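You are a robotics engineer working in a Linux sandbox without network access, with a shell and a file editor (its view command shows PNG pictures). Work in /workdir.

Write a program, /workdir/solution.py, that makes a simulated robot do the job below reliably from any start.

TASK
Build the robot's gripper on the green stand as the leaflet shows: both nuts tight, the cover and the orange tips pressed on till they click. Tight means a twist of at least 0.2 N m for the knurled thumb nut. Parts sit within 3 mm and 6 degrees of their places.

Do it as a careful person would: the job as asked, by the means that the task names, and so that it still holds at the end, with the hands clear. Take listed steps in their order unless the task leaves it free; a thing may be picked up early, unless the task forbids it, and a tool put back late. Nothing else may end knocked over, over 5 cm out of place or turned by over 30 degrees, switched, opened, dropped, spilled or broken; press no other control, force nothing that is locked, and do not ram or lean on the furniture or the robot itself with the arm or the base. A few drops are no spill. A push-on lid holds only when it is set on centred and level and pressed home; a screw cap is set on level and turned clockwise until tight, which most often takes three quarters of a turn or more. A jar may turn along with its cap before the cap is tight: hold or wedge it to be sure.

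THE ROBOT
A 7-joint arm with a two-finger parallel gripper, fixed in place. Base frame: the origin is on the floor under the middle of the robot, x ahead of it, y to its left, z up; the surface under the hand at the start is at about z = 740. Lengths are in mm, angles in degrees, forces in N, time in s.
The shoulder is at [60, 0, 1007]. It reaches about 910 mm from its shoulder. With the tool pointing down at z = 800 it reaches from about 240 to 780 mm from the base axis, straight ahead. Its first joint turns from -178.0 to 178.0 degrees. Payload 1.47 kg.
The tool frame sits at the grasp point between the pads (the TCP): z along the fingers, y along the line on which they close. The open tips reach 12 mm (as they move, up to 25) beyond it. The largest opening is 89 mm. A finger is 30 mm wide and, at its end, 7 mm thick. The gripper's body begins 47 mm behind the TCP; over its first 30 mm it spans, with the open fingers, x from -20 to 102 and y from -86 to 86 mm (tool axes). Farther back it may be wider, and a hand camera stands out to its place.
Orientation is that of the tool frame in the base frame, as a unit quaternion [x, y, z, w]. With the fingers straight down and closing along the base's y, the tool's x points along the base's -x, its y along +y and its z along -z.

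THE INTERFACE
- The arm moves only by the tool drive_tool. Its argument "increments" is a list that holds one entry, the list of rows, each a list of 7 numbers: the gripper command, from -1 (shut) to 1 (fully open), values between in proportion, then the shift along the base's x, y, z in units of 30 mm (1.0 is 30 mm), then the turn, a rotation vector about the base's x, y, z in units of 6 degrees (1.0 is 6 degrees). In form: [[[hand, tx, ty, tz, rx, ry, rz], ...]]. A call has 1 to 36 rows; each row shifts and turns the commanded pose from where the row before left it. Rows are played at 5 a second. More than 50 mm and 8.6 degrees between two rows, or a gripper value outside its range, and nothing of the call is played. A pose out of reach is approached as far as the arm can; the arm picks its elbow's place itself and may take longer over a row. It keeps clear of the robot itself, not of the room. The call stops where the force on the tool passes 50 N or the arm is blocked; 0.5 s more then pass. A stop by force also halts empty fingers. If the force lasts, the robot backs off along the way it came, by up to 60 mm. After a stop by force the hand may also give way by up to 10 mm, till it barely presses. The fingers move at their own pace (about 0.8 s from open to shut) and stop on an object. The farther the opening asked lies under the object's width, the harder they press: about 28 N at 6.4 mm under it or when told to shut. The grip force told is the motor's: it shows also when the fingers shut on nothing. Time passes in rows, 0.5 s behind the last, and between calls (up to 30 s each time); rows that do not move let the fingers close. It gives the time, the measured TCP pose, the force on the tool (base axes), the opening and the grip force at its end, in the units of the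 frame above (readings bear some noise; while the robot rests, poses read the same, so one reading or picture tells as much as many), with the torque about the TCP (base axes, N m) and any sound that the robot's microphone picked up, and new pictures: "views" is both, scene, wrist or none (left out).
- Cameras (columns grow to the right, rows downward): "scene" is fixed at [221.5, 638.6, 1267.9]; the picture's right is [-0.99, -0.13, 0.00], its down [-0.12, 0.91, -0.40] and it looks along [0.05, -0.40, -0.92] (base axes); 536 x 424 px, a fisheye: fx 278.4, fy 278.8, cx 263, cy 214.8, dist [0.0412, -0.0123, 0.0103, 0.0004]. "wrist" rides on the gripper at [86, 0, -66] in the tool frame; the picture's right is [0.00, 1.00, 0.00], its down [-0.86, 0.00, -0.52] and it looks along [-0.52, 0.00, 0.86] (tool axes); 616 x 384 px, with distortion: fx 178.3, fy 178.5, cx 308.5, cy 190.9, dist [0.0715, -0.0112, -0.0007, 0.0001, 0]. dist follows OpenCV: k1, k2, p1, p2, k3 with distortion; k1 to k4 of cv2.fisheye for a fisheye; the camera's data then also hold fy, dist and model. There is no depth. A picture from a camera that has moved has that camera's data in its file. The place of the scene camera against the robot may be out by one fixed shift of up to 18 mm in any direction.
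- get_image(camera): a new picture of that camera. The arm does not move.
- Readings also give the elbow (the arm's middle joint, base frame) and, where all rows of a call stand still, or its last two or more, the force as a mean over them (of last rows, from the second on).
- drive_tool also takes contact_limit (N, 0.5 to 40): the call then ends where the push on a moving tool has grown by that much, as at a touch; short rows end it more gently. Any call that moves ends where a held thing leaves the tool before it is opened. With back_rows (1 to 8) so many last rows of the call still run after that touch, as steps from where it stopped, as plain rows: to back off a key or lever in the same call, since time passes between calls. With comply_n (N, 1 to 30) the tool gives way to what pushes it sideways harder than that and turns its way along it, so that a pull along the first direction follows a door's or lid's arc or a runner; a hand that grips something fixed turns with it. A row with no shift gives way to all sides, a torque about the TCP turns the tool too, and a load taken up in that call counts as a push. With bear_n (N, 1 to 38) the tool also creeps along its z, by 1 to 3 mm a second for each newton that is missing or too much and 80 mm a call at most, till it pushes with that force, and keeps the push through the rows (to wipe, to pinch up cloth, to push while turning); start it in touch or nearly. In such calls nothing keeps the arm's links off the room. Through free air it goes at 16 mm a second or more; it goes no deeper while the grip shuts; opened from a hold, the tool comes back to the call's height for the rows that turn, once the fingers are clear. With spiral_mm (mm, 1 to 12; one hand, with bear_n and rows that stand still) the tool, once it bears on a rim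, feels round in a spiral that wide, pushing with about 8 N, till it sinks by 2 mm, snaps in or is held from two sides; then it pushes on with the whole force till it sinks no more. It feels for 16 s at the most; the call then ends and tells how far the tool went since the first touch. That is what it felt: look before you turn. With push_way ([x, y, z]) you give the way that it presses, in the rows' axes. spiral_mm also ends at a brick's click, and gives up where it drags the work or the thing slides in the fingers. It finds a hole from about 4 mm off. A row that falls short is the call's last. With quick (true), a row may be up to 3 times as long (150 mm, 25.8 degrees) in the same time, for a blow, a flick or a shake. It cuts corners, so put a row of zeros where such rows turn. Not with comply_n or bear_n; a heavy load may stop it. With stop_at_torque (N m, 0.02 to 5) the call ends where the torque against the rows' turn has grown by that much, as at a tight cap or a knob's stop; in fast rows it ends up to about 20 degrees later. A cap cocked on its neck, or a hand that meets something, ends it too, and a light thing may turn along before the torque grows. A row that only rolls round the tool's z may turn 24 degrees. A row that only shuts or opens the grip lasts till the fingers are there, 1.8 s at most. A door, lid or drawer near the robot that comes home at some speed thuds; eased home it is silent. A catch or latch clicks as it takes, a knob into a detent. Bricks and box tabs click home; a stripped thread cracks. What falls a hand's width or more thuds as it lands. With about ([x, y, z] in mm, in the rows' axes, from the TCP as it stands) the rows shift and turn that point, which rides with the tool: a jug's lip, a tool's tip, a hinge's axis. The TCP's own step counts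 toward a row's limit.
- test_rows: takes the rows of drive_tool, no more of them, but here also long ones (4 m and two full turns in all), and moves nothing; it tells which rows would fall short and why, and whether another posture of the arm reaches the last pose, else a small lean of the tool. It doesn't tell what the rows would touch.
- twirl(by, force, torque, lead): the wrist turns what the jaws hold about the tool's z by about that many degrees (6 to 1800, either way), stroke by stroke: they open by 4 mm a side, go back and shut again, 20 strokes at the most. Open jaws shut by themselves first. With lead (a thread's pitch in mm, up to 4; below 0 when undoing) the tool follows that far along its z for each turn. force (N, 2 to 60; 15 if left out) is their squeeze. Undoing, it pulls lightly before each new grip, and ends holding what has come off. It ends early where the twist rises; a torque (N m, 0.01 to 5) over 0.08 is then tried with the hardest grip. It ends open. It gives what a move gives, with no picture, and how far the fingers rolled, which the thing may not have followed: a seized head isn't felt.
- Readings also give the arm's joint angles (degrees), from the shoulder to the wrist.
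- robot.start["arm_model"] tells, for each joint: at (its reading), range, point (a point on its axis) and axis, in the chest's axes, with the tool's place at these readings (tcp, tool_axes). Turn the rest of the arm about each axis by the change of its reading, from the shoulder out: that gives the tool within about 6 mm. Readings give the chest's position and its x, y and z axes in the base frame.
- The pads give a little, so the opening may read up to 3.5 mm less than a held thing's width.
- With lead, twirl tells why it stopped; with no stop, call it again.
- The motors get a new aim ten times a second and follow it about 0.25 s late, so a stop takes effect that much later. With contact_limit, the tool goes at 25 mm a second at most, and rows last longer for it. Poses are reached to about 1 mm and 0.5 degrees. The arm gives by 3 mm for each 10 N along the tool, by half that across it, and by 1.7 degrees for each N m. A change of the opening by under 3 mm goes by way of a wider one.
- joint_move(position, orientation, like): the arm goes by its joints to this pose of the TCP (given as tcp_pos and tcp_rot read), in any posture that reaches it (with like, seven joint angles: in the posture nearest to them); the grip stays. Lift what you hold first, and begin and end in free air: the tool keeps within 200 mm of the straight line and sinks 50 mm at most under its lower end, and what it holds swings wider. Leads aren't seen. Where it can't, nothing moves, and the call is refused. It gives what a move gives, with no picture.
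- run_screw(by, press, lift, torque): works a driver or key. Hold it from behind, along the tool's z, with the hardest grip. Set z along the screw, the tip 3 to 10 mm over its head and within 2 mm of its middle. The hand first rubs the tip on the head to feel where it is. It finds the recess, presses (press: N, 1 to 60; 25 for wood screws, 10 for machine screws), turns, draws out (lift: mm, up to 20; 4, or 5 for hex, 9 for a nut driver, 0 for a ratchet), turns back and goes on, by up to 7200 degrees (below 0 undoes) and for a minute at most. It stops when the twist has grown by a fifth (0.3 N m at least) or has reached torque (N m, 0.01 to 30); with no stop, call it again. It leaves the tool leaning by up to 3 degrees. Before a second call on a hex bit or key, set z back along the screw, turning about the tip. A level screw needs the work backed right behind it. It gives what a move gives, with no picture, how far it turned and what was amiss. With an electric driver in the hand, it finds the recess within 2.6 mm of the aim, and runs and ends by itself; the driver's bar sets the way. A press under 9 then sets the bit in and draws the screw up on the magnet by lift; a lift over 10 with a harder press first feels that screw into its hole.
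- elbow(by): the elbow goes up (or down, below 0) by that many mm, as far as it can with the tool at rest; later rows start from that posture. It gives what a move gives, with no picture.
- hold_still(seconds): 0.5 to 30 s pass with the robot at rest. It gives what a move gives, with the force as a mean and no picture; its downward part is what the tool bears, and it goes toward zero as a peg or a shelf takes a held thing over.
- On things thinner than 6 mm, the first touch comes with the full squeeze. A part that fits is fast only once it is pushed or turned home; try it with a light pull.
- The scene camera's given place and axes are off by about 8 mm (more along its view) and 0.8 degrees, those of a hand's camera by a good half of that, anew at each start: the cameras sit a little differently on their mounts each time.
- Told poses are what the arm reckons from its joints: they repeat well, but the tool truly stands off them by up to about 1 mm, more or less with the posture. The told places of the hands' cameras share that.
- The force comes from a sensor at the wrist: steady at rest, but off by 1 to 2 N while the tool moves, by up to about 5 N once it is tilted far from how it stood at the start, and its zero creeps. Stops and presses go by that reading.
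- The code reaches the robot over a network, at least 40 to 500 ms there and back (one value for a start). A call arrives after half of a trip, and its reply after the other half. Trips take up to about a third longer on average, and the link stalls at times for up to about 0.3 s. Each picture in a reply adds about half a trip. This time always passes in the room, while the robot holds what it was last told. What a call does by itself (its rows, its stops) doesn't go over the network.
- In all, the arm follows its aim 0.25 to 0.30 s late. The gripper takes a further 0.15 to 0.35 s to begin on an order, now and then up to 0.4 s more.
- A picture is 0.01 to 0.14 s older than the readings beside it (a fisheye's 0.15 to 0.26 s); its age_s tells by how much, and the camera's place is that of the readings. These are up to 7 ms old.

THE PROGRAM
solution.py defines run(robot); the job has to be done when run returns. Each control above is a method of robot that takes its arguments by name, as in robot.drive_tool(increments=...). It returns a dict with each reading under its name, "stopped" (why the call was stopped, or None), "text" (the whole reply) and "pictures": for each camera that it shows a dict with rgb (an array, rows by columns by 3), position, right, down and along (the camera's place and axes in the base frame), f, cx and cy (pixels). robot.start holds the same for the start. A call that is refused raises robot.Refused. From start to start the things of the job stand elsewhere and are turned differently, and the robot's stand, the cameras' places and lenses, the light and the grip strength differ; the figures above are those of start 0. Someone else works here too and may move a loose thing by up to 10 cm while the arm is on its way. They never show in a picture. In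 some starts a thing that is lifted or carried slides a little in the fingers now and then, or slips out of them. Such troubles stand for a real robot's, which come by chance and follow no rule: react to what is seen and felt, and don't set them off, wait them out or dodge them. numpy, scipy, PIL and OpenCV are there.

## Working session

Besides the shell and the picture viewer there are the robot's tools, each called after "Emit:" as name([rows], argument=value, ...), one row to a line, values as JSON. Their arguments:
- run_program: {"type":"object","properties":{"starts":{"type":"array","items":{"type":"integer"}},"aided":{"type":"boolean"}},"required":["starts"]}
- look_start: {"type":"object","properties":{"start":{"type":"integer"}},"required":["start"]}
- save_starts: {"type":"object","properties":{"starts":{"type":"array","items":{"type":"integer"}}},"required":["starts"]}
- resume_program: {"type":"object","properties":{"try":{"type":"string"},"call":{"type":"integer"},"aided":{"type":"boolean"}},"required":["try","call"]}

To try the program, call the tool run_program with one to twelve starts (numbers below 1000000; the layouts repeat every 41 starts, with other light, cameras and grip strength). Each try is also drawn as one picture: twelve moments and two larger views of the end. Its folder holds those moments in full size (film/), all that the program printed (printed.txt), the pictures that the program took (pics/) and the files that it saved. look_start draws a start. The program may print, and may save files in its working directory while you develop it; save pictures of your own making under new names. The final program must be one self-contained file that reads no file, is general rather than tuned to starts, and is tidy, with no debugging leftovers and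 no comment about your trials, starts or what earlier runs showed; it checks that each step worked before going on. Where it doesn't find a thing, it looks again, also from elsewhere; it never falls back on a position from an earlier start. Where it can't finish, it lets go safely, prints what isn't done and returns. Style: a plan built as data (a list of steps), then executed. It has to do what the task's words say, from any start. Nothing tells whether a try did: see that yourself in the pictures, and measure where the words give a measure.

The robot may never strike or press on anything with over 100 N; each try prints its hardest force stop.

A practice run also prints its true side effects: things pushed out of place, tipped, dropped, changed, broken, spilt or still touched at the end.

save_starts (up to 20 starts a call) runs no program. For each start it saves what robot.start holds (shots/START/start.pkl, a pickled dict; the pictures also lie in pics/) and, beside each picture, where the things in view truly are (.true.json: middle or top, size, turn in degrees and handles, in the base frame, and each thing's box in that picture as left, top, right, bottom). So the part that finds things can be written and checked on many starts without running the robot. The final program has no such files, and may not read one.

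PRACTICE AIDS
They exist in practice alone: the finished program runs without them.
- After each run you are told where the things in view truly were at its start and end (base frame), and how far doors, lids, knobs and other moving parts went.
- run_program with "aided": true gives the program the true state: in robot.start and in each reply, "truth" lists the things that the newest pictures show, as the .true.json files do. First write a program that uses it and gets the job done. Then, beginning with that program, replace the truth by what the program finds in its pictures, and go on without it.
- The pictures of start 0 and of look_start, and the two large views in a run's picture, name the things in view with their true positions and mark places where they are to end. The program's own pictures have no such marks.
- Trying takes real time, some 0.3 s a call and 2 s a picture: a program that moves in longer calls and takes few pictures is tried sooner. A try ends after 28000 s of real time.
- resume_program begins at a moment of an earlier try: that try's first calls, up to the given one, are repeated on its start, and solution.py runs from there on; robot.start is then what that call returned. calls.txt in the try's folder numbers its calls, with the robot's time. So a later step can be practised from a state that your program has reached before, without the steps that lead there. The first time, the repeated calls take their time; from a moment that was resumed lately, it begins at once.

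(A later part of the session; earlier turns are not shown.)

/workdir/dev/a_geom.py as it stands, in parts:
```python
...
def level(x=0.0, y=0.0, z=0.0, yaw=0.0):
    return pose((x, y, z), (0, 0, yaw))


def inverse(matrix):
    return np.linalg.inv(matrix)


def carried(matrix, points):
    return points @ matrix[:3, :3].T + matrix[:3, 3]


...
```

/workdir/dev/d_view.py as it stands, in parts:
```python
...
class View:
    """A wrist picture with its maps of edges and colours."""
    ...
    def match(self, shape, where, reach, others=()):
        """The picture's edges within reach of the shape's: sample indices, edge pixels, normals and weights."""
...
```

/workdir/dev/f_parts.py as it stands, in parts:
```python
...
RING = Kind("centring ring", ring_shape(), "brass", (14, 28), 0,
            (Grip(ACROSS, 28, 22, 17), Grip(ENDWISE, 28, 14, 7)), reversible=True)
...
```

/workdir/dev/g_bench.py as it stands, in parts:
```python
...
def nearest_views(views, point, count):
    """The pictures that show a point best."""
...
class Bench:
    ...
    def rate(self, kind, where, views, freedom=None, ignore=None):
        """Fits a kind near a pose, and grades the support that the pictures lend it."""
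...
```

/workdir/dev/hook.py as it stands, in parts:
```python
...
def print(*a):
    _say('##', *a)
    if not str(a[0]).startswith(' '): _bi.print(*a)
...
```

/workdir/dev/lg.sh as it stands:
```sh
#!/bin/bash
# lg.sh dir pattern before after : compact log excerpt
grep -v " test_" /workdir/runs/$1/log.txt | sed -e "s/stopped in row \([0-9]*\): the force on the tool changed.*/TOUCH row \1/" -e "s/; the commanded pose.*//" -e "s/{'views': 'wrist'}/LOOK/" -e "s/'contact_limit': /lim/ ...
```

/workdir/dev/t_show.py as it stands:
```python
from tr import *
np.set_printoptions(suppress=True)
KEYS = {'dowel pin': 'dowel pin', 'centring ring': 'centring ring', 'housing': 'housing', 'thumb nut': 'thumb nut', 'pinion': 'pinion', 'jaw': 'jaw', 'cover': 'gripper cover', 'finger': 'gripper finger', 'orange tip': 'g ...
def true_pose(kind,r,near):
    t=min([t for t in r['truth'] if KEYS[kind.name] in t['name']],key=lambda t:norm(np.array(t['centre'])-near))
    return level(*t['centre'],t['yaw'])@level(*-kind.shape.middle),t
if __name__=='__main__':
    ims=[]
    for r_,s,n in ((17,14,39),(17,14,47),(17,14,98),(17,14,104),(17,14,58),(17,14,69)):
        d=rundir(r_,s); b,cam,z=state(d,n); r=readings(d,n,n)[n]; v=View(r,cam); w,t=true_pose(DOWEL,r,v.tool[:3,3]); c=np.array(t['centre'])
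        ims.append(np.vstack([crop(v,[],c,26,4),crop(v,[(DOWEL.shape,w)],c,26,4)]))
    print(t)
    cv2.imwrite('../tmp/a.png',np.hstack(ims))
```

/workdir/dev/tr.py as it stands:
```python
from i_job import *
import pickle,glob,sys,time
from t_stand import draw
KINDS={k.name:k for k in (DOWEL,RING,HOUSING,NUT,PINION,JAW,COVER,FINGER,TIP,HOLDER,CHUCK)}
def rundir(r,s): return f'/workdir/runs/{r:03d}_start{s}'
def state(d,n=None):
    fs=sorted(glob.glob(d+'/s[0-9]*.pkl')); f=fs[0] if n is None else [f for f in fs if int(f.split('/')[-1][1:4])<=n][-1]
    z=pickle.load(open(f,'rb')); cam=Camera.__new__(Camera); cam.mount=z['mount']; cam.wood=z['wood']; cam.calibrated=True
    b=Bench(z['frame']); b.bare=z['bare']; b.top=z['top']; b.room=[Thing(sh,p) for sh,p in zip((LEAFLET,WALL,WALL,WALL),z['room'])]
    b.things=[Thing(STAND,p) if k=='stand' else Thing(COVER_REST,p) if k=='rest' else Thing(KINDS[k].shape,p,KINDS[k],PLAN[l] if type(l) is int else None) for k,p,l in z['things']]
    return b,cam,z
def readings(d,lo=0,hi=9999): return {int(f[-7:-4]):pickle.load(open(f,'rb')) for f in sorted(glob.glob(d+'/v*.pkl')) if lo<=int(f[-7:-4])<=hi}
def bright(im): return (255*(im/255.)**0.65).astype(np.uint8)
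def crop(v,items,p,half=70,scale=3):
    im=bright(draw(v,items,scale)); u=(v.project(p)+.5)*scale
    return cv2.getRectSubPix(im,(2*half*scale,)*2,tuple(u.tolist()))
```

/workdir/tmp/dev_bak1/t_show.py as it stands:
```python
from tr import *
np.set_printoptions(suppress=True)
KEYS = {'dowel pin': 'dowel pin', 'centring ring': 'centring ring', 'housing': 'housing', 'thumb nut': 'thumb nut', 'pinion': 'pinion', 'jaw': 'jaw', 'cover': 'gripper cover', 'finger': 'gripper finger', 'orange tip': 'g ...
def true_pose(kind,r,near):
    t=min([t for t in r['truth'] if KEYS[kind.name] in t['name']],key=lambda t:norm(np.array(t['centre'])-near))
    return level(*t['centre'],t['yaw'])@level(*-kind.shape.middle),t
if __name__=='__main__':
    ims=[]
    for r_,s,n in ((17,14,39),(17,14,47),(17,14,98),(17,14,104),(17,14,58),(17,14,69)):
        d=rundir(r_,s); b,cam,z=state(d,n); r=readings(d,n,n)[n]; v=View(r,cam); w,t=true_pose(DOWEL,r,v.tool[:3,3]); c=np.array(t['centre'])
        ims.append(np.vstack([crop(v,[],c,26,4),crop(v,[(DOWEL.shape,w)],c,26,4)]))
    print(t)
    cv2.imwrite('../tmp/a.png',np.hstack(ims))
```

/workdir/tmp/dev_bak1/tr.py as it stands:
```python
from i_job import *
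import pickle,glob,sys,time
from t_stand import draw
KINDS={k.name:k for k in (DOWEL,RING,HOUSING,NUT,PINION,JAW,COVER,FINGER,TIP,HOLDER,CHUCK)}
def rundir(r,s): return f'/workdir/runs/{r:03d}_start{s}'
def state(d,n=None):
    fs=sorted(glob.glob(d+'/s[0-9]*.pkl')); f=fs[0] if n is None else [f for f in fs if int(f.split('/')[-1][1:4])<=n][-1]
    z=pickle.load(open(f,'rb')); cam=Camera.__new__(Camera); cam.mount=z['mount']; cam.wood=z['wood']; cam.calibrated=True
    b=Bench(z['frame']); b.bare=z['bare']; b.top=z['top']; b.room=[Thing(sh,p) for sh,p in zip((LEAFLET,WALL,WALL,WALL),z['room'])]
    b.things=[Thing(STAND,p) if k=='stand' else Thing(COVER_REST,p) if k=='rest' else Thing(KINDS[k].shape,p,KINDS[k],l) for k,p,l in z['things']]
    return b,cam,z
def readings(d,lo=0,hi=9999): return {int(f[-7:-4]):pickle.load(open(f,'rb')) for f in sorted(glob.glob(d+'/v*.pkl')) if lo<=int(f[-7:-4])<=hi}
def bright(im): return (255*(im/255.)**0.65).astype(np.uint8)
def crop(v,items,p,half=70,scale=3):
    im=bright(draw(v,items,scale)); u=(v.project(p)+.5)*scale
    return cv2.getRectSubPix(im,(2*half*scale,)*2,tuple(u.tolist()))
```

Emit:
run_program(starts=[103,106,109,111,112,113,114,115,116,117,118,119], aided=true)

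```text
start 103: the program ran to its end; ended at 973 s after 428 calls; force stops 0; side effects: none; picture: runs/019_start103/film.png
truly, at the start (base frame, mm): brass centring ring middle [419.0, 597.0, 754.0], turned -161.0 degrees; steel dowel pin middle [153.0, 732.0, 762.0], turned 13.0 degrees; steel dowel pin middle [163.0, 685.0, 762.0], turned 13.0 degrees; black gripper housing middle [89.0, 609.0, 764.0], turned -32.0 degrees; brass pinion middle [238.0, 419.0, 747.0], turned 49.0 degrees; toothed steel jaw middle [266.0, 663.0, 762.0], turned 132.0 degrees; aluminium gripper finger middle [525.0, 169.0, 771.0], turned 99.0 degrees; toothed steel jaw middle [307.0, 355.0, 762.0], turned 39.0 degrees; aluminium gripper finger middle [675.0, 375.0, 771.0], turned 155.0 degrees; blue gripper cover middle [487.0, 284.0, 756.0], turned -27.0 degrees; knurled thumb nut middle [170.0, 818.0, 758.0], turned 87.0 degrees; orange grip tip middle [579.0, 471.0, 751.0], turned 19.0 degrees; knurled thumb nut middle [251.0, 570.0, 758.0], turned -134.0 degrees; orange grip tip middle [389.0, 410.0, 751.0], turned 106.0 degrees; dowel block middle [158.0, 708.0, 748.0], turned -77.0 degrees
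truly, at the end (base frame, mm): black gripper housing middle [368.0, 536.0, 793.0], turned -45.0 degrees; aluminium gripper finger middle [393.0, 511.0, 852.0], turned 135.0 degrees; aluminium gripper finger middle [342.0, 563.0, 852.0], turned -45.0 degrees; blue gripper cover middle [368.0, 536.0, 814.0], turned 135.0 degrees; knurled thumb nut middle [428.0, 476.0, 798.0], turned 143.0 degrees; orange grip tip middle [389.0, 516.0, 880.0], turned -45.0 degrees; knurled thumb nut middle [308.0, 596.0, 798.0], turned -66.0 degrees; orange grip tip middle [346.0, 558.0, 880.0], turned 135.0 degrees; cover rest middle [487.0, 284.0, 746.0], turned -27.0 degrees; dowel block middle [158.0, 708.0, 748.0], turned -77.0 degrees; gripper leaflet middle [533.0, 707.0, 873.0], turned -45.0 degrees
The gripper is built.

start 106: the program ran to its end; ended at 987 s after 423 calls; force stops 0; side effects: none; picture: runs/019_start106/film.png
truly, at the start (base frame, mm): brass centring ring middle [520.0, 317.0, 754.0], turned 45.0 degrees; steel dowel pin middle [465.0, 247.0, 762.0], turned 35.0 degrees; steel dowel pin middle [492.0, 208.0, 762.0], turned 35.0 degrees; black gripper housing middle [381.0, 232.0, 764.0], turned -90.0 degrees; brass pinion middle [397.0, 54.0, 747.0], turned 66.0 degrees; toothed steel jaw middle [399.0, -44.0, 762.0], turned 80.0 degrees; aluminium gripper finger middle [333.0, -298.0, 771.0], turned -79.0 degrees; toothed steel jaw middle [553.0, -146.0, 762.0], turned 14.0 degrees; aluminium gripper finger middle [623.0, -300.0, 771.0], turned -57.0 degrees; blue gripper cover middle [440.0, -278.0, 756.0], turned -91.0 degrees; knurled thumb nut middle [360.0, 99.0, 758.0], turned -8.0 degrees; orange grip tip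 middle [468.0, -176.0, 751.0], turned 179.0 degrees; knurled thumb nut middle [333.0, -63.0, 758.0], turned -130.0 degrees; orange grip tip middle [373.0, -175.0, 751.0], turned -32.0 degrees; dowel block middle [479.0, 228.0, 748.0], turned -55.0 degrees
truly, at the end (base frame, mm): black gripper housing middle [489.0, 19.0, 793.0], turned -90.0 degrees; aluminium gripper finger middle [490.0, -17.0, 852.0], turned 90.0 degrees; aluminium gripper finger middle [490.0, 55.0, 852.0], turned -90.0 degrees; blue gripper cover middle [489.0, 19.0, 814.0], turned 90.0 degrees; knurled thumb nut middle [489.0, 104.0, 798.0], turned 61.0 degrees; orange grip tip middle [490.0, 49.0, 880.0], turned -90.0 degrees; knurled thumb nut middle [489.0, -66.0, 798.0], turned -180.0 degrees; orange grip tip middle [490.0, -11.0, 880.0], turned -90.0 degrees; dowel block middle [479.0, 228.0, 748.0], turned -55.0 degrees; cover rest middle [440.0, -279.0, 746.0], turned -91.0 degrees; gripper leaflet middle [733.0, 13.0, 873.0], turned -91.0 degrees
Setback: the orange tip is not between the fingers as it should be.
The gripper is built.

start 109: the program ran to its end; ended at 1306 s after 600 calls; force stops 0; side effects: none; picture: runs/019_start109/film.png
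truly, at the start (base frame, mm): brass centring ring middle [335.0, 343.0, 754.0], turned 138.0 degrees; steel dowel pin middle [222.0, 722.0, 762.0], turned 58.0 degrees; steel dowel pin middle [263.0, 697.0, 762.0], turned 58.0 degrees; black gripper housing middle [114.0, 637.0, 764.0], turned -42.0 degrees; brass pinion middle [288.0, 513.0, 747.0], turned -68.0 degrees; toothed steel jaw middle [532.0, 207.0, 762.0], turned 90.0 degrees; aluminium gripper finger middle [697.0, 448.0, 771.0], turned -158.0 degrees; toothed steel jaw middle [203.0, 511.0, 762.0], turned 32.0 degrees; aluminium gripper finger middle [704.0, 326.0, 771.0], turned 107.0 degrees; blue gripper cover middle [567.0, 352.0, 756.0], turned -49.0 degrees; knurled thumb nut middle [142.0, 713.0, 758.0], turned -72.0 degrees; orange grip tip middle [431.0, 356.0, 751.0], turned 77.0 degrees; knurled thumb nut middle [381.0, 489.0, 758.0], turned 32.0 degrees; orange grip tip middle [399.0, 437.0, 751.0], turned -121.0 degrees
truly, at the end (base frame, mm): black gripper housing middle [438.0, 536.0, 793.0], turned -45.0 degrees; aluminium gripper finger middle [413.0, 562.0, 852.0], turned -45.0 degrees; aluminium gripper finger middle [464.0, 511.0, 852.0], turned 135.0 degrees; blue gripper cover middle [438.0, 536.0, 814.0], turned 135.0 degrees; knurled thumb nut middle [378.0, 596.0, 798.0], turned -1.0 degrees; orange grip tip middle [460.0, 515.0, 880.0], turned 135.0 degrees; knurled thumb nut middle [499.0, 476.0, 798.0], turned 137.0 degrees; orange grip tip middle [418.0, 558.0, 881.0], turned -45.0 degrees; gripper leaflet middle [524.0, 682.0, 873.0], turned -35.0 degrees; cover rest middle [567.0, 352.0, 746.0], turned -49.0 degrees; dowel block middle [242.0, 709.0, 748.0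], turned -31.0 degrees
Setback: the thumb nut slipped out of the fingers.
Setback: the thumb nut slipped out of the fingers.
Setback: the jaw slipped out of the fingers.
The gripper is built.

start 111: the program ran to its end; ended at 1326 s after 554 calls; force stops 0; side effects: none; picture: runs/019_start111/film.png
truly, at the start (base frame, mm): brass centring ring middle [236.0, 591.0, 754.0], turned 115.0 degrees; steel dowel pin middle [77.0, 597.0, 762.0], turned 10.0 degrees; steel dowel pin middle [86.0, 550.0, 762.0], turned 10.0 degrees; black gripper housing middle [209.0, 786.0, 764.0], turned 34.0 degrees; brass pinion middle [441.0, 132.0, 747.0], turned -19.0 degrees; toothed steel jaw middle [107.0, 407.0, 762.0], turned -177.0 degrees; aluminium gripper finger middle [549.0, 63.0, 771.0], turned 100.0 degrees; toothed steel jaw middle [367.0, 523.0, 762.0], turned 87.0 degrees; aluminium gripper finger middle [187.0, 450.0, 771.0], turned 37.0 degrees; blue gripper cover middle [520.0, 247.0, 756.0], turned -46.0 degrees; knurled thumb nut middle [143.0, 640.0, 758.0], turned 113.0 degrees; orange grip tip middle [448.0, 319.0, 751.0], turned 132.0 degrees; knurled thumb nut middle [34.0, 450.0, 758.0], turned 28.0 degrees; orange grip tip middle [639.0, 239.0, 751.0], turned -166.0 degrees; dowel block middle [82.0, 573.0, 748.0], turned -80.0 degrees
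truly, at the end (base frame, mm): black gripper housing middle [333.0, 430.0, 793.0], turned 135.0 degrees; aluminium gripper finger middle [358.0, 405.0, 852.0], turned 135.0 degrees; aluminium gripper finger middle [308.0, 457.0, 852.0], turned -45.0 degrees; blue gripper cover middle [333.0, 430.0, 814.0], turned 135.0 degrees; knurled thumb nut middle [272.0, 490.0, 798.0], turned 159.0 degrees; orange grip tip middle [312.0, 452.0, 880.0], turned -46.0 degrees; knurled thumb nut middle [393.0, 370.0, 798.0], turned 75.0 degrees; orange grip tip middle [354.0, 409.0, 880.0], turned -45.0 degrees; dowel block middle [82.0, 573.0, 748.0], turned -80.0 degrees; cover rest middle [520.0, 247.0, 746.0], turned -46.0 degrees; gripper leaflet middle [543.0, 565.0, 873.0], turned -44.0 degrees
Setback: the fingers met something on the way to the finger.
Setback: the fingers met something on the way to the finger.
The gripper is built.

start 112: the program ran to its end; ended at 886 s after 388 calls; force stops 0; side effects: none; picture: runs/019_start112/film.png
truly, at the start (base frame, mm): brass centring ring middle [290.0, 283.0, 754.0], turned -65.0 degrees; steel dowel pin middle [507.0, 400.0, 762.0], turned -4.0 degrees; steel dowel pin middle [503.0, 352.0, 762.0], turned -4.0 degrees; black gripper housing middle [368.0, 247.0, 764.0], turned -100.0 degrees; brass pinion middle [583.0, -51.0, 747.0], turned 130.0 degrees; toothed steel jaw middle [355.0, 2.0, 762.0], turned 137.0 degrees; aluminium gripper finger middle [594.0, -249.0, 771.0], turned 111.0 degrees; toothed steel jaw middle [318.0, -88.0, 762.0], turned -2.0 degrees; aluminium gripper finger middle [473.0, -172.0, 771.0], turned 40.0 degrees; blue gripper cover middle [385.0, -199.0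, 756.0], turned -81.0 degrees; knurled thumb nut middle [550.0, 249.0, 758.0], turned -123.0 degrees; orange grip tip middle [426.0, -79.0, 751.0], turned -154.0 degrees; knurled thumb nut middle [555.0, 58.0, 758.0], turned -107.0 degrees; orange grip tip middle [589.0, 138.0, 751.0], turned 3.0 degrees; dowel block middle [505.0, 376.0, 748.0], turned -94.0 degrees
truly, at the end (base frame, mm): black gripper housing middle [489.0, 69.0, 793.0], turned -90.0 degrees; aluminium gripper finger middle [490.0, 33.0, 852.0], turned 90.0 degrees; aluminium gripper finger middle [490.0, 106.0, 852.0], turned -90.0 degrees; blue gripper cover middle [489.0, 69.0, 814.0], turned 90.0 degrees; knurled thumb nut middle [489.0, 154.0, 798.0], turned -70.0 degrees; orange grip tip middle [490.0, 39.0, 880.0], turned -90.0 degrees; knurled thumb nut middle [489.0, -16.0, 798.0], turned -172.0 degrees; orange grip tip middle [490.0, 100.0, 880.0], turned -90.0 degrees; cover rest middle [385.0, -199.0, 746.0], turned -81.0 degrees; gripper leaflet middle [724.0, 94.0, 873.0], turned -88.0 degrees; dowel block middle [505.0, 376.0, 748.0], turned -94.0 degrees
The gripper is built.

start 113: the program ran to its end; ended at 1126 s after 471 calls; force stops 0; side effects: none; picture: runs/019_start113/film.png
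truly, at the start (base frame, mm): brass centring ring middle [99.0, 564.0, 754.0], turned 172.0 degrees; steel dowel pin middle [208.0, 660.0, 762.0], turned 46.0 degrees; steel dowel pin middle [242.0, 627.0, 762.0], turned 46.0 degrees; black gripper housing middle [279.0, 459.0, 764.0], turned -71.0 degrees; brass pinion middle [483.0, 307.0, 747.0], turned 17.0 degrees; toothed steel jaw middle [336.0, 646.0, 762.0], turned -117.0 degrees; aluminium gripper finger middle [609.0, 41.0, 771.0], turned 149.0 degrees; toothed steel jaw middle [429.0, 263.0, 762.0], turned 43.0 degrees; aluminium gripper finger middle [684.0, 376.0, 771.0], turned -95.0 degrees; blue gripper cover middle [614.0, 253.0, 756.0], turned -29.0 degrees; knurled thumb nut middle [102.0, 650.0, 758.0], turned 94.0 degrees; orange grip tip middle [445.0, 577.0, 751.0], turned -93.0 degrees; knurled thumb nut middle [309.0, 715.0, 758.0], turned 5.0 degrees; orange grip tip middle [518.0, 155.0, 751.0], turned -86.0 degrees; dowel block middle [225.0, 643.0, 748.0], turned -44.0 degrees
truly, at the end (base frame, mm): black gripper housing middle [439.0, 465.0, 793.0], turned -45.0 degrees; aluminium gripper finger middle [464.0, 441.0, 852.0], turned 135.0 degrees; aluminium gripper finger middle [412.0, 492.0, 852.0], turned -45.0 degrees; blue gripper cover middle [439.0, 465.0, 814.0], turned 135.0 degrees; knurled thumb nut middle [378.0, 525.0, 798.0], turned -107.0 degrees; orange grip tip middle [417.0, 488.0, 880.0], turned -45.0 degrees; knurled thumb nut middle [499.0, 405.0, 798.0], turned -92.0 degrees; orange grip tip middle [459.0, 445.0, 880.0], turned -45.0 degrees; dowel block middle [225.0, 643.0, 748.0], turned -44.0 degrees; cover rest middle [614.0, 253.0, 746.0], turned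 -29.0 degrees; gripper leaflet middle [573.0, 663.0, 873.0], turned -48.0 degrees
Setback: the cover slipped out of the fingers.
Setback: the finger slipped out of the fingers.
The gripper is built.

start 114: the program ran to its end; ended at 500 s after 294 calls; force stops 0; side effects: none; picture: runs/019_start114/film.png
truly, at the start (base frame, mm): brass centring ring middle [312.0, 770.0, 754.0], turned -56.0 degrees; steel dowel pin middle [219.0, 601.0, 762.0], turned 36.0 degrees; black gripper housing middle [6.0, 534.0, 764.0], turned 159.0 degrees; brass pinion middle [421.0, 311.0, 747.0], turned -48.0 degrees; toothed steel jaw middle [278.0, 338.0, 762.0], turned -74.0 degrees; aluminium gripper finger middle [351.0, 134.0, 771.0], turned -55.0 degrees; toothed steel jaw middle [178.0, 448.0, 762.0], turned -167.0 degrees; aluminium gripper finger middle [558.0, 295.0, 771.0], turned -57.0 degrees; blue gripper cover middle [476.0, 202.0, 756.0], turned -24.0 degrees; knurled thumb nut middle [153.0, 592.0, 758.0], turned -139.0 degrees; orange grip tip middle [441.0, 75.0, 751.0], turned 166.0 degrees; knurled thumb nut middle [165.0, 773.0, 758.0], turned -104.0 degrees; orange grip tip middle [382.0, 289.0, 751.0], turned 126.0 degrees; gripper leaflet middle [479.0, 577.0, 873.0], turned -45.0 degrees; cover rest middle [476.0, 202.0, 746.0], turned -24.0 degrees
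truly, at the end (base frame, mm): brass centring ring middle [312.0, 770.0, 754.0], turned -56.0 degrees; steel dowel pin middle [358.0, 405.0, 773.0], turned 15.0 degrees; steel dowel pin middle [307.0, 455.0, 773.0], turned 15.0 degrees; black gripper housing middle [6.0, 534.0, 764.0], turned 159.0 degrees; brass pinion middle [421.0, 311.0, 747.0], turned -48.0 degrees; toothed steel jaw middle [278.0, 338.0, 762.0], turned -74.0 degrees; aluminium gripper finger middle [351.0, 134.0, 771.0], turned -55.0 degrees; toothed steel jaw middle [178.0, 448.0, 762.0], turned -167.0 degrees; aluminium gripper finger middle [558.0, 295.0, 771.0], turned -57.0 degrees; blue gripper cover middle [476.0, 202.0, 756.0], turned -24.0 degrees; knurled thumb nut middle [153.0, 592.0, 758.0], turned -139.0 degrees; orange grip tip middle [441.0, 75.0, 751.0], turned 166.0 degrees; knurled thumb nut middle [165.0, 773.0, 758.0], turned -104.0 degrees; orange grip tip middle [382.0, 289.0, 751.0], turned 126.0 degrees; gripper leaflet middle [479.0, 577.0, 873.0], turned -45.0 degrees; cover rest middle [476.0, 202.0, 746.0], turned -24.0 degrees
Setback: the centring ring is not where it was.
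Stopped: the centring ring is not to be found. Not done: centring ring, housing, thumb nut, thumb nut, pinion, jaw, jaw, cover, finger, finger, orange tip, orange tip.

start 115: the program ran to its end; ended at 1085 s after 449 calls; force stops 0; side effects: none; picture: runs/019_start115/film.png
truly, at the start (base frame, mm): brass centring ring middle [299.0, 671.0, 754.0], turned -23.0 degrees; steel dowel pin middle [230.0, 635.0, 762.0], turned 25.0 degrees; steel dowel pin middle [250.0, 592.0, 762.0], turned 25.0 degrees; black gripper housing middle [118.0, 571.0, 764.0], turned 155.0 degrees; brass pinion middle [604.0, 416.0, 747.0], turned -51.0 degrees; toothed steel jaw middle [351.0, 410.0, 762.0], turned -47.0 degrees; aluminium gripper finger middle [508.0, 236.0, 771.0], turned 83.0 degrees; toothed steel jaw middle [414.0, 354.0, 762.0], turned 64.0 degrees; aluminium gripper finger middle [652.0, 341.0, 771.0], turned 26.0 degrees; blue gripper cover middle [578.0, 279.0, 756.0], turned -58.0 degrees; knurled thumb nut middle [365.0, 613.0, 758.0], turned -37.0 degrees; orange grip tip middle [609.0, 77.0, 751.0], turned 111.0 degrees; knurled thumb nut middle [554.0, 483.0, 758.0], turned 143.0 degrees; orange grip tip middle [466.0, 170.0, 751.0], turned -78.0 degrees; green marker ring middle [679.0, 13.0, 747.0], turned 45.0 degrees; bare collet chuck middle [735.0, 126.0, 789.0], turned -52.0 degrees
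truly, at the end (base frame, mm): black gripper housing middle [438.0, 466.0, 793.0], turned 135.0 degrees; aluminium gripper finger middle [413.0, 492.0, 852.0], turned -45.0 degrees; aluminium gripper finger middle [464.0, 440.0, 852.0], turned 135.0 degrees; blue gripper cover middle [438.0, 466.0, 814.0], turned 135.0 degrees; knurled thumb nut middle [378.0, 525.0, 798.0], turned 32.0 degrees; orange grip tip middle [459.0, 444.0, 880.0], turned -45.0 degrees; knurled thumb nut middle [499.0, 405.0, 798.0], turned 78.0 degrees; orange grip tip middle [417.0, 488.0, 880.0], turned -45.0 degrees; cover rest middle [578.0, 279.0, 746.0], turned -58.0 degrees; dowel block middle [240.0, 613.0, 748.0], turned -66.0 degrees; gripper leaflet middle [611.0, 638.0, 873.0], turned -45.0 degrees
Setback: the jaw slipped out of the fingers.
The gripper is built.

start 116: the program ran to its end; ended at 920 s after 388 calls; force stops 0; side effects: none; picture: runs/019_start116/film.png
truly, at the start (base frame, mm): brass centring ring middle [638.0, 440.0, 754.0], turned -176.0 degrees; steel dowel pin middle [433.0, 361.0, 762.0], turned 1.0 degrees; steel dowel pin middle [434.0, 313.0, 762.0], turned 1.0 degrees; black gripper housing middle [345.0, 315.0, 764.0], turned -81.0 degrees; brass pinion middle [539.0, -135.0, 747.0], turned 78.0 degrees; toothed steel jaw middle [305.0, -36.0, 762.0], turned 27.0 degrees; aluminium gripper finger middle [412.0, 16.0, 771.0], turned -18.0 degrees; toothed steel jaw middle [334.0, -265.0, 762.0], turned -118.0 degrees; aluminium gripper finger middle [576.0, -200.0, 771.0], turned 149.0 degrees; blue gripper cover middle [442.0, -176.0, 756.0], turned -122.0 degrees; knurled thumb nut middle [592.0, 343.0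, 758.0], turned -11.0 degrees; orange grip tip middle [376.0, -60.0, 751.0], turned -78.0 degrees; knurled thumb nut middle [505.0, 357.0, 758.0], turned -141.0 degrees; orange grip tip middle [517.0, -73.0, 751.0], turned -87.0 degrees; dowel block middle [433.0, 337.0, 748.0], turned -89.0 degrees
truly, at the end (base frame, mm): black gripper housing middle [490.0, 69.0, 793.0], turned -90.0 degrees; aluminium gripper finger middle [490.0, 106.0, 852.0], turned -90.0 degrees; aluminium gripper finger middle [490.0, 34.0, 852.0], turned 90.0 degrees; blue gripper cover middle [490.0, 69.0, 814.0], turned -90.0 degrees; knurled thumb nut middle [489.0, -16.0, 798.0], turned -106.0 degrees; orange grip tip middle [490.0, 40.0, 880.0], turned 90.0 degrees; knurled thumb nut middle [489.0, 154.0, 798.0], turned -97.0 degrees; orange grip tip middle [490.0, 100.0, 880.0], turned 90.0 degrees; cover rest middle [442.0, -176.0, 746.0], turned -122.0 degrees; dowel block middle [433.0, 337.0, 748.0], turned -89.0 degrees; gripper leaflet middle [733.0, 69.0, 873.0], turned -90.0 degrees
The gripper is built.

start 117: the program ran to its end; ended at 955 s after 412 calls; force stops 0; side effects: none; picture: runs/019_start117/film.png
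truly, at the start (base frame, mm): brass centring ring middle [228.0, 646.0, 754.0], turned -132.0 degrees; steel dowel pin middle [179.0, 526.0, 762.0], turned 78.0 degrees; steel dowel pin middle [225.0, 516.0, 762.0], turned 78.0 degrees; black gripper housing middle [129.0, 414.0, 764.0], turned -47.0 degrees; brass pinion middle [6.0, 504.0, 747.0], turned 44.0 degrees; toothed steel jaw middle [353.0, 257.0, 762.0], turned -70.0 degrees; aluminium gripper finger middle [690.0, 315.0, 771.0], turned 96.0 degrees; toothed steel jaw middle [593.0, 95.0, 762.0], turned -151.0 degrees; aluminium gripper finger middle [434.0, 43.0, 771.0], turned -1.0 degrees; blue gripper cover middle [503.0, 213.0, 756.0], turned -28.0 degrees; knurled thumb nut middle [394.0, 462.0, 758.0], turned -110.0 degrees; orange grip tip middle [537.0, 365.0, 751.0], turned -161.0 degrees; knurled thumb nut middle [461.0, 449.0, 758.0], turned -24.0 degrees; orange grip tip middle [441.0, 111.0, 751.0], turned 15.0 degrees; cover rest middle [503.0, 213.0, 746.0], turned -28.0 degrees; gripper leaflet middle [543.0, 558.0, 873.0], turned -45.0 degrees
truly, at the end (base frame, mm): black gripper housing middle [368.0, 395.0, 793.0], turned -45.0 degrees; aluminium gripper finger middle [342.0, 422.0, 852.0], turned -45.0 degrees; aluminium gripper finger middle [393.0, 371.0, 852.0], turned 135.0 degrees; blue gripper cover middle [368.0, 395.0, 814.0], turned 135.0 degrees; knurled thumb nut middle [308.0, 455.0, 798.0], turned -41.0 degrees; orange grip tip middle [346.0, 417.0, 880.0], turned 135.0 degrees; knurled thumb nut middle [428.0, 334.0, 798.0], turned -148.0 degrees; orange grip tip middle [389.0, 375.0, 880.0], turned 136.0 degrees; dowel block middle [202.0, 521.0, 748.0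], turned -13.0 degrees; cover rest middle [503.0, 213.0, 746.0], turned -28.0 degrees; gripper leaflet middle [543.0, 558.0, 873.0], turned -45.0 degrees
The gripper is built.

start 118: the program ran to its end; ended at 1032 s after 438 calls; force stops 0; side effects: none; picture: runs/019_start118/film.png
truly, at the start (base frame, mm): brass centring ring middle [411.0, 462.0, 754.0], turned -152.0 degrees; steel dowel pin middle [134.0, 608.0, 762.0], turned 81.0 degrees; steel dowel pin middle [182.0, 601.0, 762.0], turned 81.0 degrees; black gripper housing middle [45.0, 516.0, 764.0], turned -48.0 degrees; brass pinion middle [389.0, 256.0, 747.0], turned -118.0 degrees; toothed steel jaw middle [241.0, 339.0, 762.0], turned 45.0 degrees; aluminium gripper finger middle [367.0, 513.0, 771.0], turned -141.0 degrees; toothed steel jaw middle [370.0, 329.0, 762.0], turned 57.0 degrees; aluminium gripper finger middle [428.0, 104.0, 771.0], turned -121.0 degrees; blue gripper cover middle [363.0, 180.0, 756.0], turned -32.0 degrees; orange grip tip middle [625.0, 237.0, 751.0], turned -128.0 degrees; knurled thumb nut middle [126.0, 726.0, 758.0], turned 56.0 degrees; orange grip tip middle [534.0, 299.0, 751.0], turned 29.0 degrees; cover rest middle [363.0, 180.0, 746.0], turned -32.0 degrees; bare collet chuck middle [594.0, 126.0, 789.0], turned -52.0 degrees; gripper leaflet middle [469.0, 637.0, 873.0], turned -45.0 degrees
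truly, at the end (base frame, mm): black gripper housing middle [297.0, 466.0, 793.0], turned -45.0 degrees; aluminium gripper finger middle [272.0, 492.0, 852.0], turned -44.0 degrees; toothed steel jaw middle [310.0, 454.0, 818.0], turned 135.0 degrees; aluminium gripper finger middle [323.0, 440.0, 852.0], turned 135.0 degrees; blue gripper cover middle [297.0, 466.0, 814.0], turned 135.0 degrees; knurled thumb nut middle [237.0, 525.0, 798.0], turned 37.0 degrees; orange grip tip middle [319.0, 445.0, 880.0], turned -45.0 degrees; knurled thumb nut middle [357.0, 405.0, 798.0], turned 96.0 degrees; orange grip tip middle [276.0, 488.0, 880.0], turned 135.0 degrees; dowel block middle [158.0, 605.0, 748.0], turned -9.0 degrees; cover rest middle [363.0, 180.0, 746.0], turned -32.0 degrees; gripper leaflet middle [469.0, 637.0, 873.0], turned -45.0 degrees
The gripper is built.

start 119: the program ran to its end; ended at 1372 s after 570 calls; force stops 0; side effects: none; picture: runs/019_start119/film.png
truly, at the start (base frame, mm): brass centring ring middle [521.0, 448.0, 754.0], turned 80.0 degrees; black gripper housing middle [144.0, 583.0, 764.0], turned -46.0 degrees; brass pinion middle [380.0, 433.0, 747.0], turned -76.0 degrees; toothed steel jaw middle [311.0, 412.0, 762.0], turned -133.0 degrees; aluminium gripper finger middle [419.0, 393.0, 771.0], turned -20.0 degrees; toothed steel jaw middle [355.0, 272.0, 762.0], turned -115.0 degrees; aluminium gripper finger middle [615.0, 420.0, 771.0], turned 133.0 degrees; blue gripper cover middle [523.0, 319.0, 756.0], turned -47.0 degrees; knurled thumb nut middle [157.0, 698.0, 758.0], turned -47.0 degrees; orange grip tip middle [602.0, 347.0, 751.0], turned -172.0 degrees; knurled thumb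 nut middle [116.0, 760.0, 758.0], turned 51.0 degrees; orange grip tip middle [563.0, 187.0, 751.0], turned -109.0 degrees; green marker ring middle [608.0, 83.0, 747.0], turned 45.0 degrees; bare collet chuck middle [665.0, 196.0, 789.0], turned -52.0 degrees; red marker ring middle [672.0, 20.0, 747.0], turned 45.0 degrees; cover rest middle [523.0, 319.0, 746.0], turned -47.0 degrees
truly, at the end (base frame, mm): black gripper housing middle [368.0, 536.0, 793.0], turned -46.0 degrees; aluminium gripper finger middle [343.0, 563.0, 852.0], turned -46.0 degrees; aluminium gripper finger middle [393.0, 511.0, 852.0], turned 135.0 degrees; blue gripper cover middle [368.0, 536.0, 814.0], turned 134.0 degrees; knurled thumb nut middle [428.0, 476.0, 798.0], turned 8.0 degrees; orange grip tip middle [347.0, 559.0, 880.0], turned -45.0 degrees; knurled thumb nut middle [308.0, 596.0, 798.0], turned 120.0 degrees; orange grip tip middle [389.0, 515.0, 880.0], turned -46.0 degrees; dowel block middle [250.0, 670.0, 748.0], turned -25.0 degrees; cover rest middle [523.0, 319.0, 746.0], turned -47.0 degrees; gripper leaflet middle [602.0, 635.0, 873.0], turned -46.0 degrees
Setback: the centring ring is not where it was.
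Setback: the finger did not go in.
The gripper is built.
```

```bash
cd /workdir/dev; export OMP_NUM_THREADS=1; grep -h "^## drift" ../runs/019_*/log.txt | python -c "
import sys,re,numpy as np,collections
D=collections.defaultdict(list)
for l in sys.stdin:
    m=re.match(r'## drift (.*) (left|right) (\S+) (?:TRUE (\S+))? ?score (\S+)',l)
    if m[4] and m[3]!='None': D[m[1],m[2]].append((float(m[3]),float(m[4]),float(m[5])))
    else: print(l.strip())
for k,v in D.items():
    v=np.array(v); e=v[:,0]-v[:,1]; print(k,len(v),'bias %.2f sd %.2f max %.1f'%(e.mean(),e.std(),abs(e).max()),'n>1.3',(abs(v[:,0])>1.3).sum(),'true max',abs(v[:,1]).max(),'score',v[:,2].min(),np.median(v[:,2]))
"; for s in 103 106 109 111 112 113 115 116 117 118 119; do echo $s $(grep "^## drift" ../runs/019_start$s/log.txt | tail -2 | cut -c10-) $(grep -c joint ../runs/019_start$s/log.txt) $(tail -1 ../runs/019_start$s/log.txt); done; echo; grep "^##" ../runs/019_start114/log.txt | cut -c1-170 | tail -42
```

```text
('jaw', 'left') 38 bias 0.14 sd 0.39 max 0.8 n>1.3 1 true max 2.1 score 0.43 0.555
('jaw', 'right') 40 bias 0.08 sd 0.50 max 0.9 n>1.3 2 true max 1.4 score 0.37 0.56
('finger', 'left') 26 bias 0.28 sd 0.53 max 1.6 n>1.3 2 true max 2.8 score 0.48 0.63
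('finger', 'right') 22 bias 0.37 sd 0.52 max 1.6 n>1.3 0 true max 2.1 score 0.48 0.63
('orange tip', 'left') 22 bias 0.54 sd 0.42 max 1.2 n>1.3 0 true max 1.8 score 0.48 0.595
('orange tip', 'right') 11 bias 0.34 sd 0.48 max 1.3 n>1.3 0 true max 1.7 score 0.52 0.62
103 orange tip left -0.4 TRUE -1.1 score 0.53 orange tip right -0.4 TRUE -1.0 score 0.55 0 cpu 60.369061137
106 orange tip left 0.8 TRUE 0.0 score 0.48 orange tip right -0.0 TRUE 0.0 score 0.52 0 cpu 54.708772363
109 orange tip left 0.3 TRUE 0.3 score 0.64 orange tip right 0.3 TRUE 0.4 score 0.68 4 cpu 81.929874923
111 orange tip left -0.3 TRUE -0.4 score 0.59 orange tip right 0.1 TRUE -0.3 score 0.67 0 cpu 110.956311138
112 orange tip left -0.1 TRUE -1.0 score 0.50 orange tip right 0.3 TRUE 0.0 score 0.58 0 cpu 52.451819472
113 orange tip left -0.8 TRUE -1.8 score 0.60 orange tip right -0.4 TRUE -1.7 score 0.62 0 cpu 105.747240761
115 orange tip left -0.3 TRUE -0.4 score 0.66 orange tip right 0.0 TRUE 0.4 score 0.64 1 cpu 69.642362906
116 orange tip left -0.2 TRUE -1.0 score 0.60 orange tip right -0.8 TRUE -1.0 score 0.66 0 cpu 54.668271777
117 orange tip left -0.7 TRUE -1.1 score 0.60 orange tip right -0.9 TRUE -1.0 score 0.64 0 cpu 56.785139111999996
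118 orange tip left -0.5 TRUE -0.4 score 0.58 orange tip right 0.6 TRUE 0.4 score 0.57 0 cpu 60.705537975999995
119 orange tip left 0.1 TRUE -1.1 score 0.53 orange tip right 0.8 TRUE -0.3 score 0.59 0 cpu 71.100396425

## thing jaw [10.1, -94.1, 0.0] y-29.4 t0.0
## thing finger [222.3, -195.7, -0.0] y-9.8 t0.0
## thing finger [254.8, 64.6, -0.0] y-11.6 t0.0
## thing thumb nut [-361.6, 124.1, 0.0] y45.1 t0.0
## thing thumb nut [-241.0, -12.6, 0.0] y45.1 t0.0
## thing dowel pin [-201.3, 40.3, 5.0] y171.5 t0.0
## thing dowel pin [-248.8, 47.4, 5.0] y171.5 t0.0
## sight pinion 0.0
## sight pinion 0.0
## sight pinion 0.26 [366.9, -239.5, 10.3] y-94 t90 TRUTH d[-220.1, 217.6, -3.3] yaw0.0 tilt0
## sight pinion 0.24 [386.5, 224.0, 10.3] y1 t90 TRUTH d[-239.7, -245.9, -3.3] yaw0.0 tilt0
## grasp dowel pin [-201.3, 40.3, 22.0] y171 t0 direct True lean 0/0 to t0 w12 h0.0 p0.0 q0.0
## relocate dowel pin 0.37 [0.6, 1.8, 0.0] TRUTH d[0.9, -2.4, 0.0] yaw0.0 tilt0
## relocate dowel pin 0.58 [-0.6, -2.3, 0.0] TRUTH d[-0.3, -0.4, 0.0] yaw0.0 tilt0
## gap 28.4 [-0.4, -0.2]
## gap -0.3 [0.0, 0.1]
## gap -0.3 [0.0, 0.1]
## gap -0.3 [0.0, 0.1]
## relocate dowel pin 0.57 [-0.5, 0.2, 0.0] TRUTH d[0.5, -0.9, 0.0] yaw0.0 tilt0
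## placed dowel pin TRUTH d[0.1, -1.1, 0.0] yaw0.0 tilt0
## grasp dowel pin [-248.8, 47.4, 22.0] y171 t0 direct True lean 0/0 to t0 w12 h0.0 p0.0 q0.0
## relocate dowel pin 0.39 [-0.2, -0.1, 0.0] TRUTH d[0.2, -1.3, 0.0] yaw0.0 tilt0
## relocate dowel pin 0.63 [0.2, -0.8, 0.0] TRUTH d[-0.5, -0.9, 0.0] yaw0.0 tilt0
## gap 27.5 [-0.1, -0.5]
## gap 11.0 [0.3, -0.5]
## gap -0.3 [0.7, 0.1]
## gap -0.3 [0.7, 0.1]
## relocate dowel pin 0.56 [0.2, 0.2, 0.0] TRUTH d[-0.1, -0.5, 0.0] yaw0.0 tilt0
## placed dowel pin TRUTH d[-0.1, -0.2, 0.0] yaw0.0 tilt0
## grasp centring ring [134.6, -16.6, 14.0] y45 t0 direct True lean 0/0 to t0 w28 h0.0 p2.2 q0.2
## relocate centring ring 0.2 [0.9, -0.5, 0.0] TRUTH d[-391.0, 241.0, 0.0] yaw0.0 tilt0
## lose centring ring [135.0, -17.0, 14.0]
## Setback: the centring ring is not where it was.
## sight centring ring 0.31 [143.9, -19.6, 13.7] y179 t90 TRUTH d[-399.3, 244.3, 0.3] yaw0.0 tilt0
## sight centring ring 0.3 [142.6, -20.3, 14.0] y45 t0 TRUTH d[-398.0, 245.0, 0.0] yaw0.0 tilt0
## sight centring ring 0.41 [-255.3, 226.5, 14.0] y45 t0 TRUTH d[-0.1, -1.8, 0.0] yaw0.0 tilt0
## sight centring ring 0.28 [142.6, -20.1, 14.0] y45 t0 TRUTH d[-398.0, 244.8, 0.0] yaw0.0 tilt0
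## sight centring ring 0.21 [145.4, -36.1, 13.7] y155 t90 TRUTH d[-400.8, 260.8, 0.3] yaw0.0 tilt0
## sight centring ring 0.3 [144.9, -19.5, 13.7] y-179 t90 TRUTH d[-400.3, 244.2, 0.3] yaw-0.0 tilt0
## sight centring ring 0.25 [146.8, -19.4, 13.7] y11 t90 TRUTH d[-402.2, 244.1, 0.3] yaw-0.0 tilt0
## sight centring ring 0.26 [142.8, -19.2, 14.0] y45 t0 TRUTH d[-398.2, 243.9, 0.0] yaw0.0 tilt0
## Stopped: the centring ring is not to be found. Not done: centring ring, housing, thumb nut, thumb nut, pinion, jaw, jaw, cover, finger, finger, orange tip, orange tip.
```

```bash
cd /workdir/dev; export OMP_NUM_THREADS=1; W=150 ./lg.sh 019_start114 "sight centring ring 0.41" 3 14 1; cat t_seek.py; cat > t_s114.py <<'E'
from t_show import *
d=rundir(19,114); b,cam,z=state(d); rs=readings(d)
p=np.array([312,770,754.]); ims=[]
vs={n:View(r,cam) for n,r in rs.items()}
near=nearest_views(list(vs.values()),p,8)
for v in near:
    n=[k for k in vs if vs[k] is v][0]; w=level(312,770,740); s=b.rate(RING,w,[v]); print(n,carried(inverse(b.frame),v.eye).round(),round(s.score,2),round(s.length))
    ims.append(crop(v,[],p,50,3))
cv2.imwrite('../tmp/a.png',np.vstack([np.hstack(ims[:4]),np.hstack(ims[4:])]))
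first=[v for n,v in vs.items() if n<46]; print(len(first), b.rate(RING,level(312,770,740),first).score)
E
python t_s114.py
```

```text
218 363.9 2 LOOK [372.2, 25.1, 139.5] y63.0 t31.1 F [1.0, 0.1, -0.3] w 7.6 j-22,26,-19 
220 366.4 9  [211.5, 15.1, 141.2] y78.8 t27.7 F [0.8, 0.4, -0.2] w 7.6 j-25,9,-7 
221 367.4 2 LOOK [211.6, 15.2, 141.4] y78.8 t27.7 F [0.9, 0.4, -0.2] w 7.6 j-24,9,-7 
## sight centring ring 0.41 [-255.3, 226.5, 14.0] y45 t0 TRUTH d[-0.1, -1.8, 0.0] yaw0.0 tilt0
223 374.2 17  [-146.7, 100.1, 115.7] y-3.6 t30.8 F [0.6, 0.4, -0.1] w 7.6 j-24,38,92 
224 375.2 2 LOOK [-146.4, 100.1, 115.9] y-3.6 t30.9 F [0.4, 0.6, -0.1] w 7.6 j-24,38,92 
226 383.1 36  [-129.4, 107.3, 116.3] y-134.2 t31.0 F [0.1, 0.5, -0.2] w 7.2 j29,-29,-97 
227 384.3 3  [-128.3, 107.8, 115.7] y-122.1 t30.9 F [0.0, 0.4, 0.0] w 7.2 j32,-33,-108 
228 385.3 2 LOOK [-128.4, 107.7, 115.7] y-122.1 t30.9 F [0.2, 0.2, 0.2] w 7.2 j32,-33,-108 
## sight centring ring 0.28 [142.6, -20.1, 14.0] y45 t0 TRUTH d[-398.0, 244.8, 0.0] yaw0.0 tilt0
230 389.9 8  [-18.1, 18.3, 114.5] y-128.3 t12.1 F [0.1, 0.2, 0.0] w 7.6 j43,-19,-114 
231 390.9 2 LOOK [-18.2, 18.5, 114.5] y-128.3 t12.1 F [0.4, 0.2, 0.0] w 7.6 j43,-19,-114 
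232 392.2 elbow  {'by': 300} [-18.1, 18.7, 114.8] y-128.3 t12.1 F [0.2, 0.0, -0.2] w 7.2 j19,-6,-124 out of reach, approached as far as the arm can: r
234 400.1 36  [6.9, 23.7, 114.9] y-6.0 t11.7 F [0.5, 0.0, -0.2] w 7.2 j-15,3,105 
235 401.4 4  [8.7, 24.1, 114.2] y-26.1 t11.8 F [0.3, 0.1, 0.2] w 7.6 j-18,4,125 
236 402.4 2 LOOK [8.7, 24.1, 114.3] y-26.1 t11.8 F [0.2, 0.1, 0.1] w 7.6 j-18,4,125 
## sight centring ring 0.21 [145.4, -36.1, 13.7] y155 t90 TRUTH d[-400.8, 260.8, 0.3] yaw0.0 tilt0
238 406.1 11  [198.7, -40.6, 146.5] y-50.0 t2.0 F [0.2, -0.2, 0.3] w 7.6 j-28,2,127 
from t_show import *
def replay(r,s,kind,n0,n1,point,step=None):
    d=rundir(r,s); b,cam,z=state(d,n0); R=readings(d,n0+1,n1); V=[View(q,cam) for q in R.values()]
    p=carried(b.frame,np.array(point,float)); seats=[] if step is None else [raised(b.frame@step.place,step.depth*k) for k in (0,.5,1)]
    t=time.time(); o=b.sight(kind,V,p,b.around(p,200),seats+b.dowel_seats()*(kind is DOWEL))
    print(kind.name,len(V),'%.2f'%o.score,o.pose is not None and (carried(inverse(b.frame)@o.pose,kind.shape.middle).round(1),round(tilt_of(o.pose))),'%.0fs'%(time.time()-t))
    return b,V,o
if __name__=='__main__':
    replay(17,14,FINGER,455,462,(85,-64,60),PLAN[10])
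26 [-289.   58.  245.] 0.66 204
257 [-289.   57.  244.] 0.65 205
79 [-289.   57.  245.] 0.64 204
200 [-289.   57.  245.] 0.66 205
254 [-120.   58.  245.] 0.34 186
23 [-118.   58.  245.] 0.33 177
197 [-120.   56.  245.] 0.34 179
76 [-119.   56.  245.] 0.34 186
16 0.34840736582757986
```

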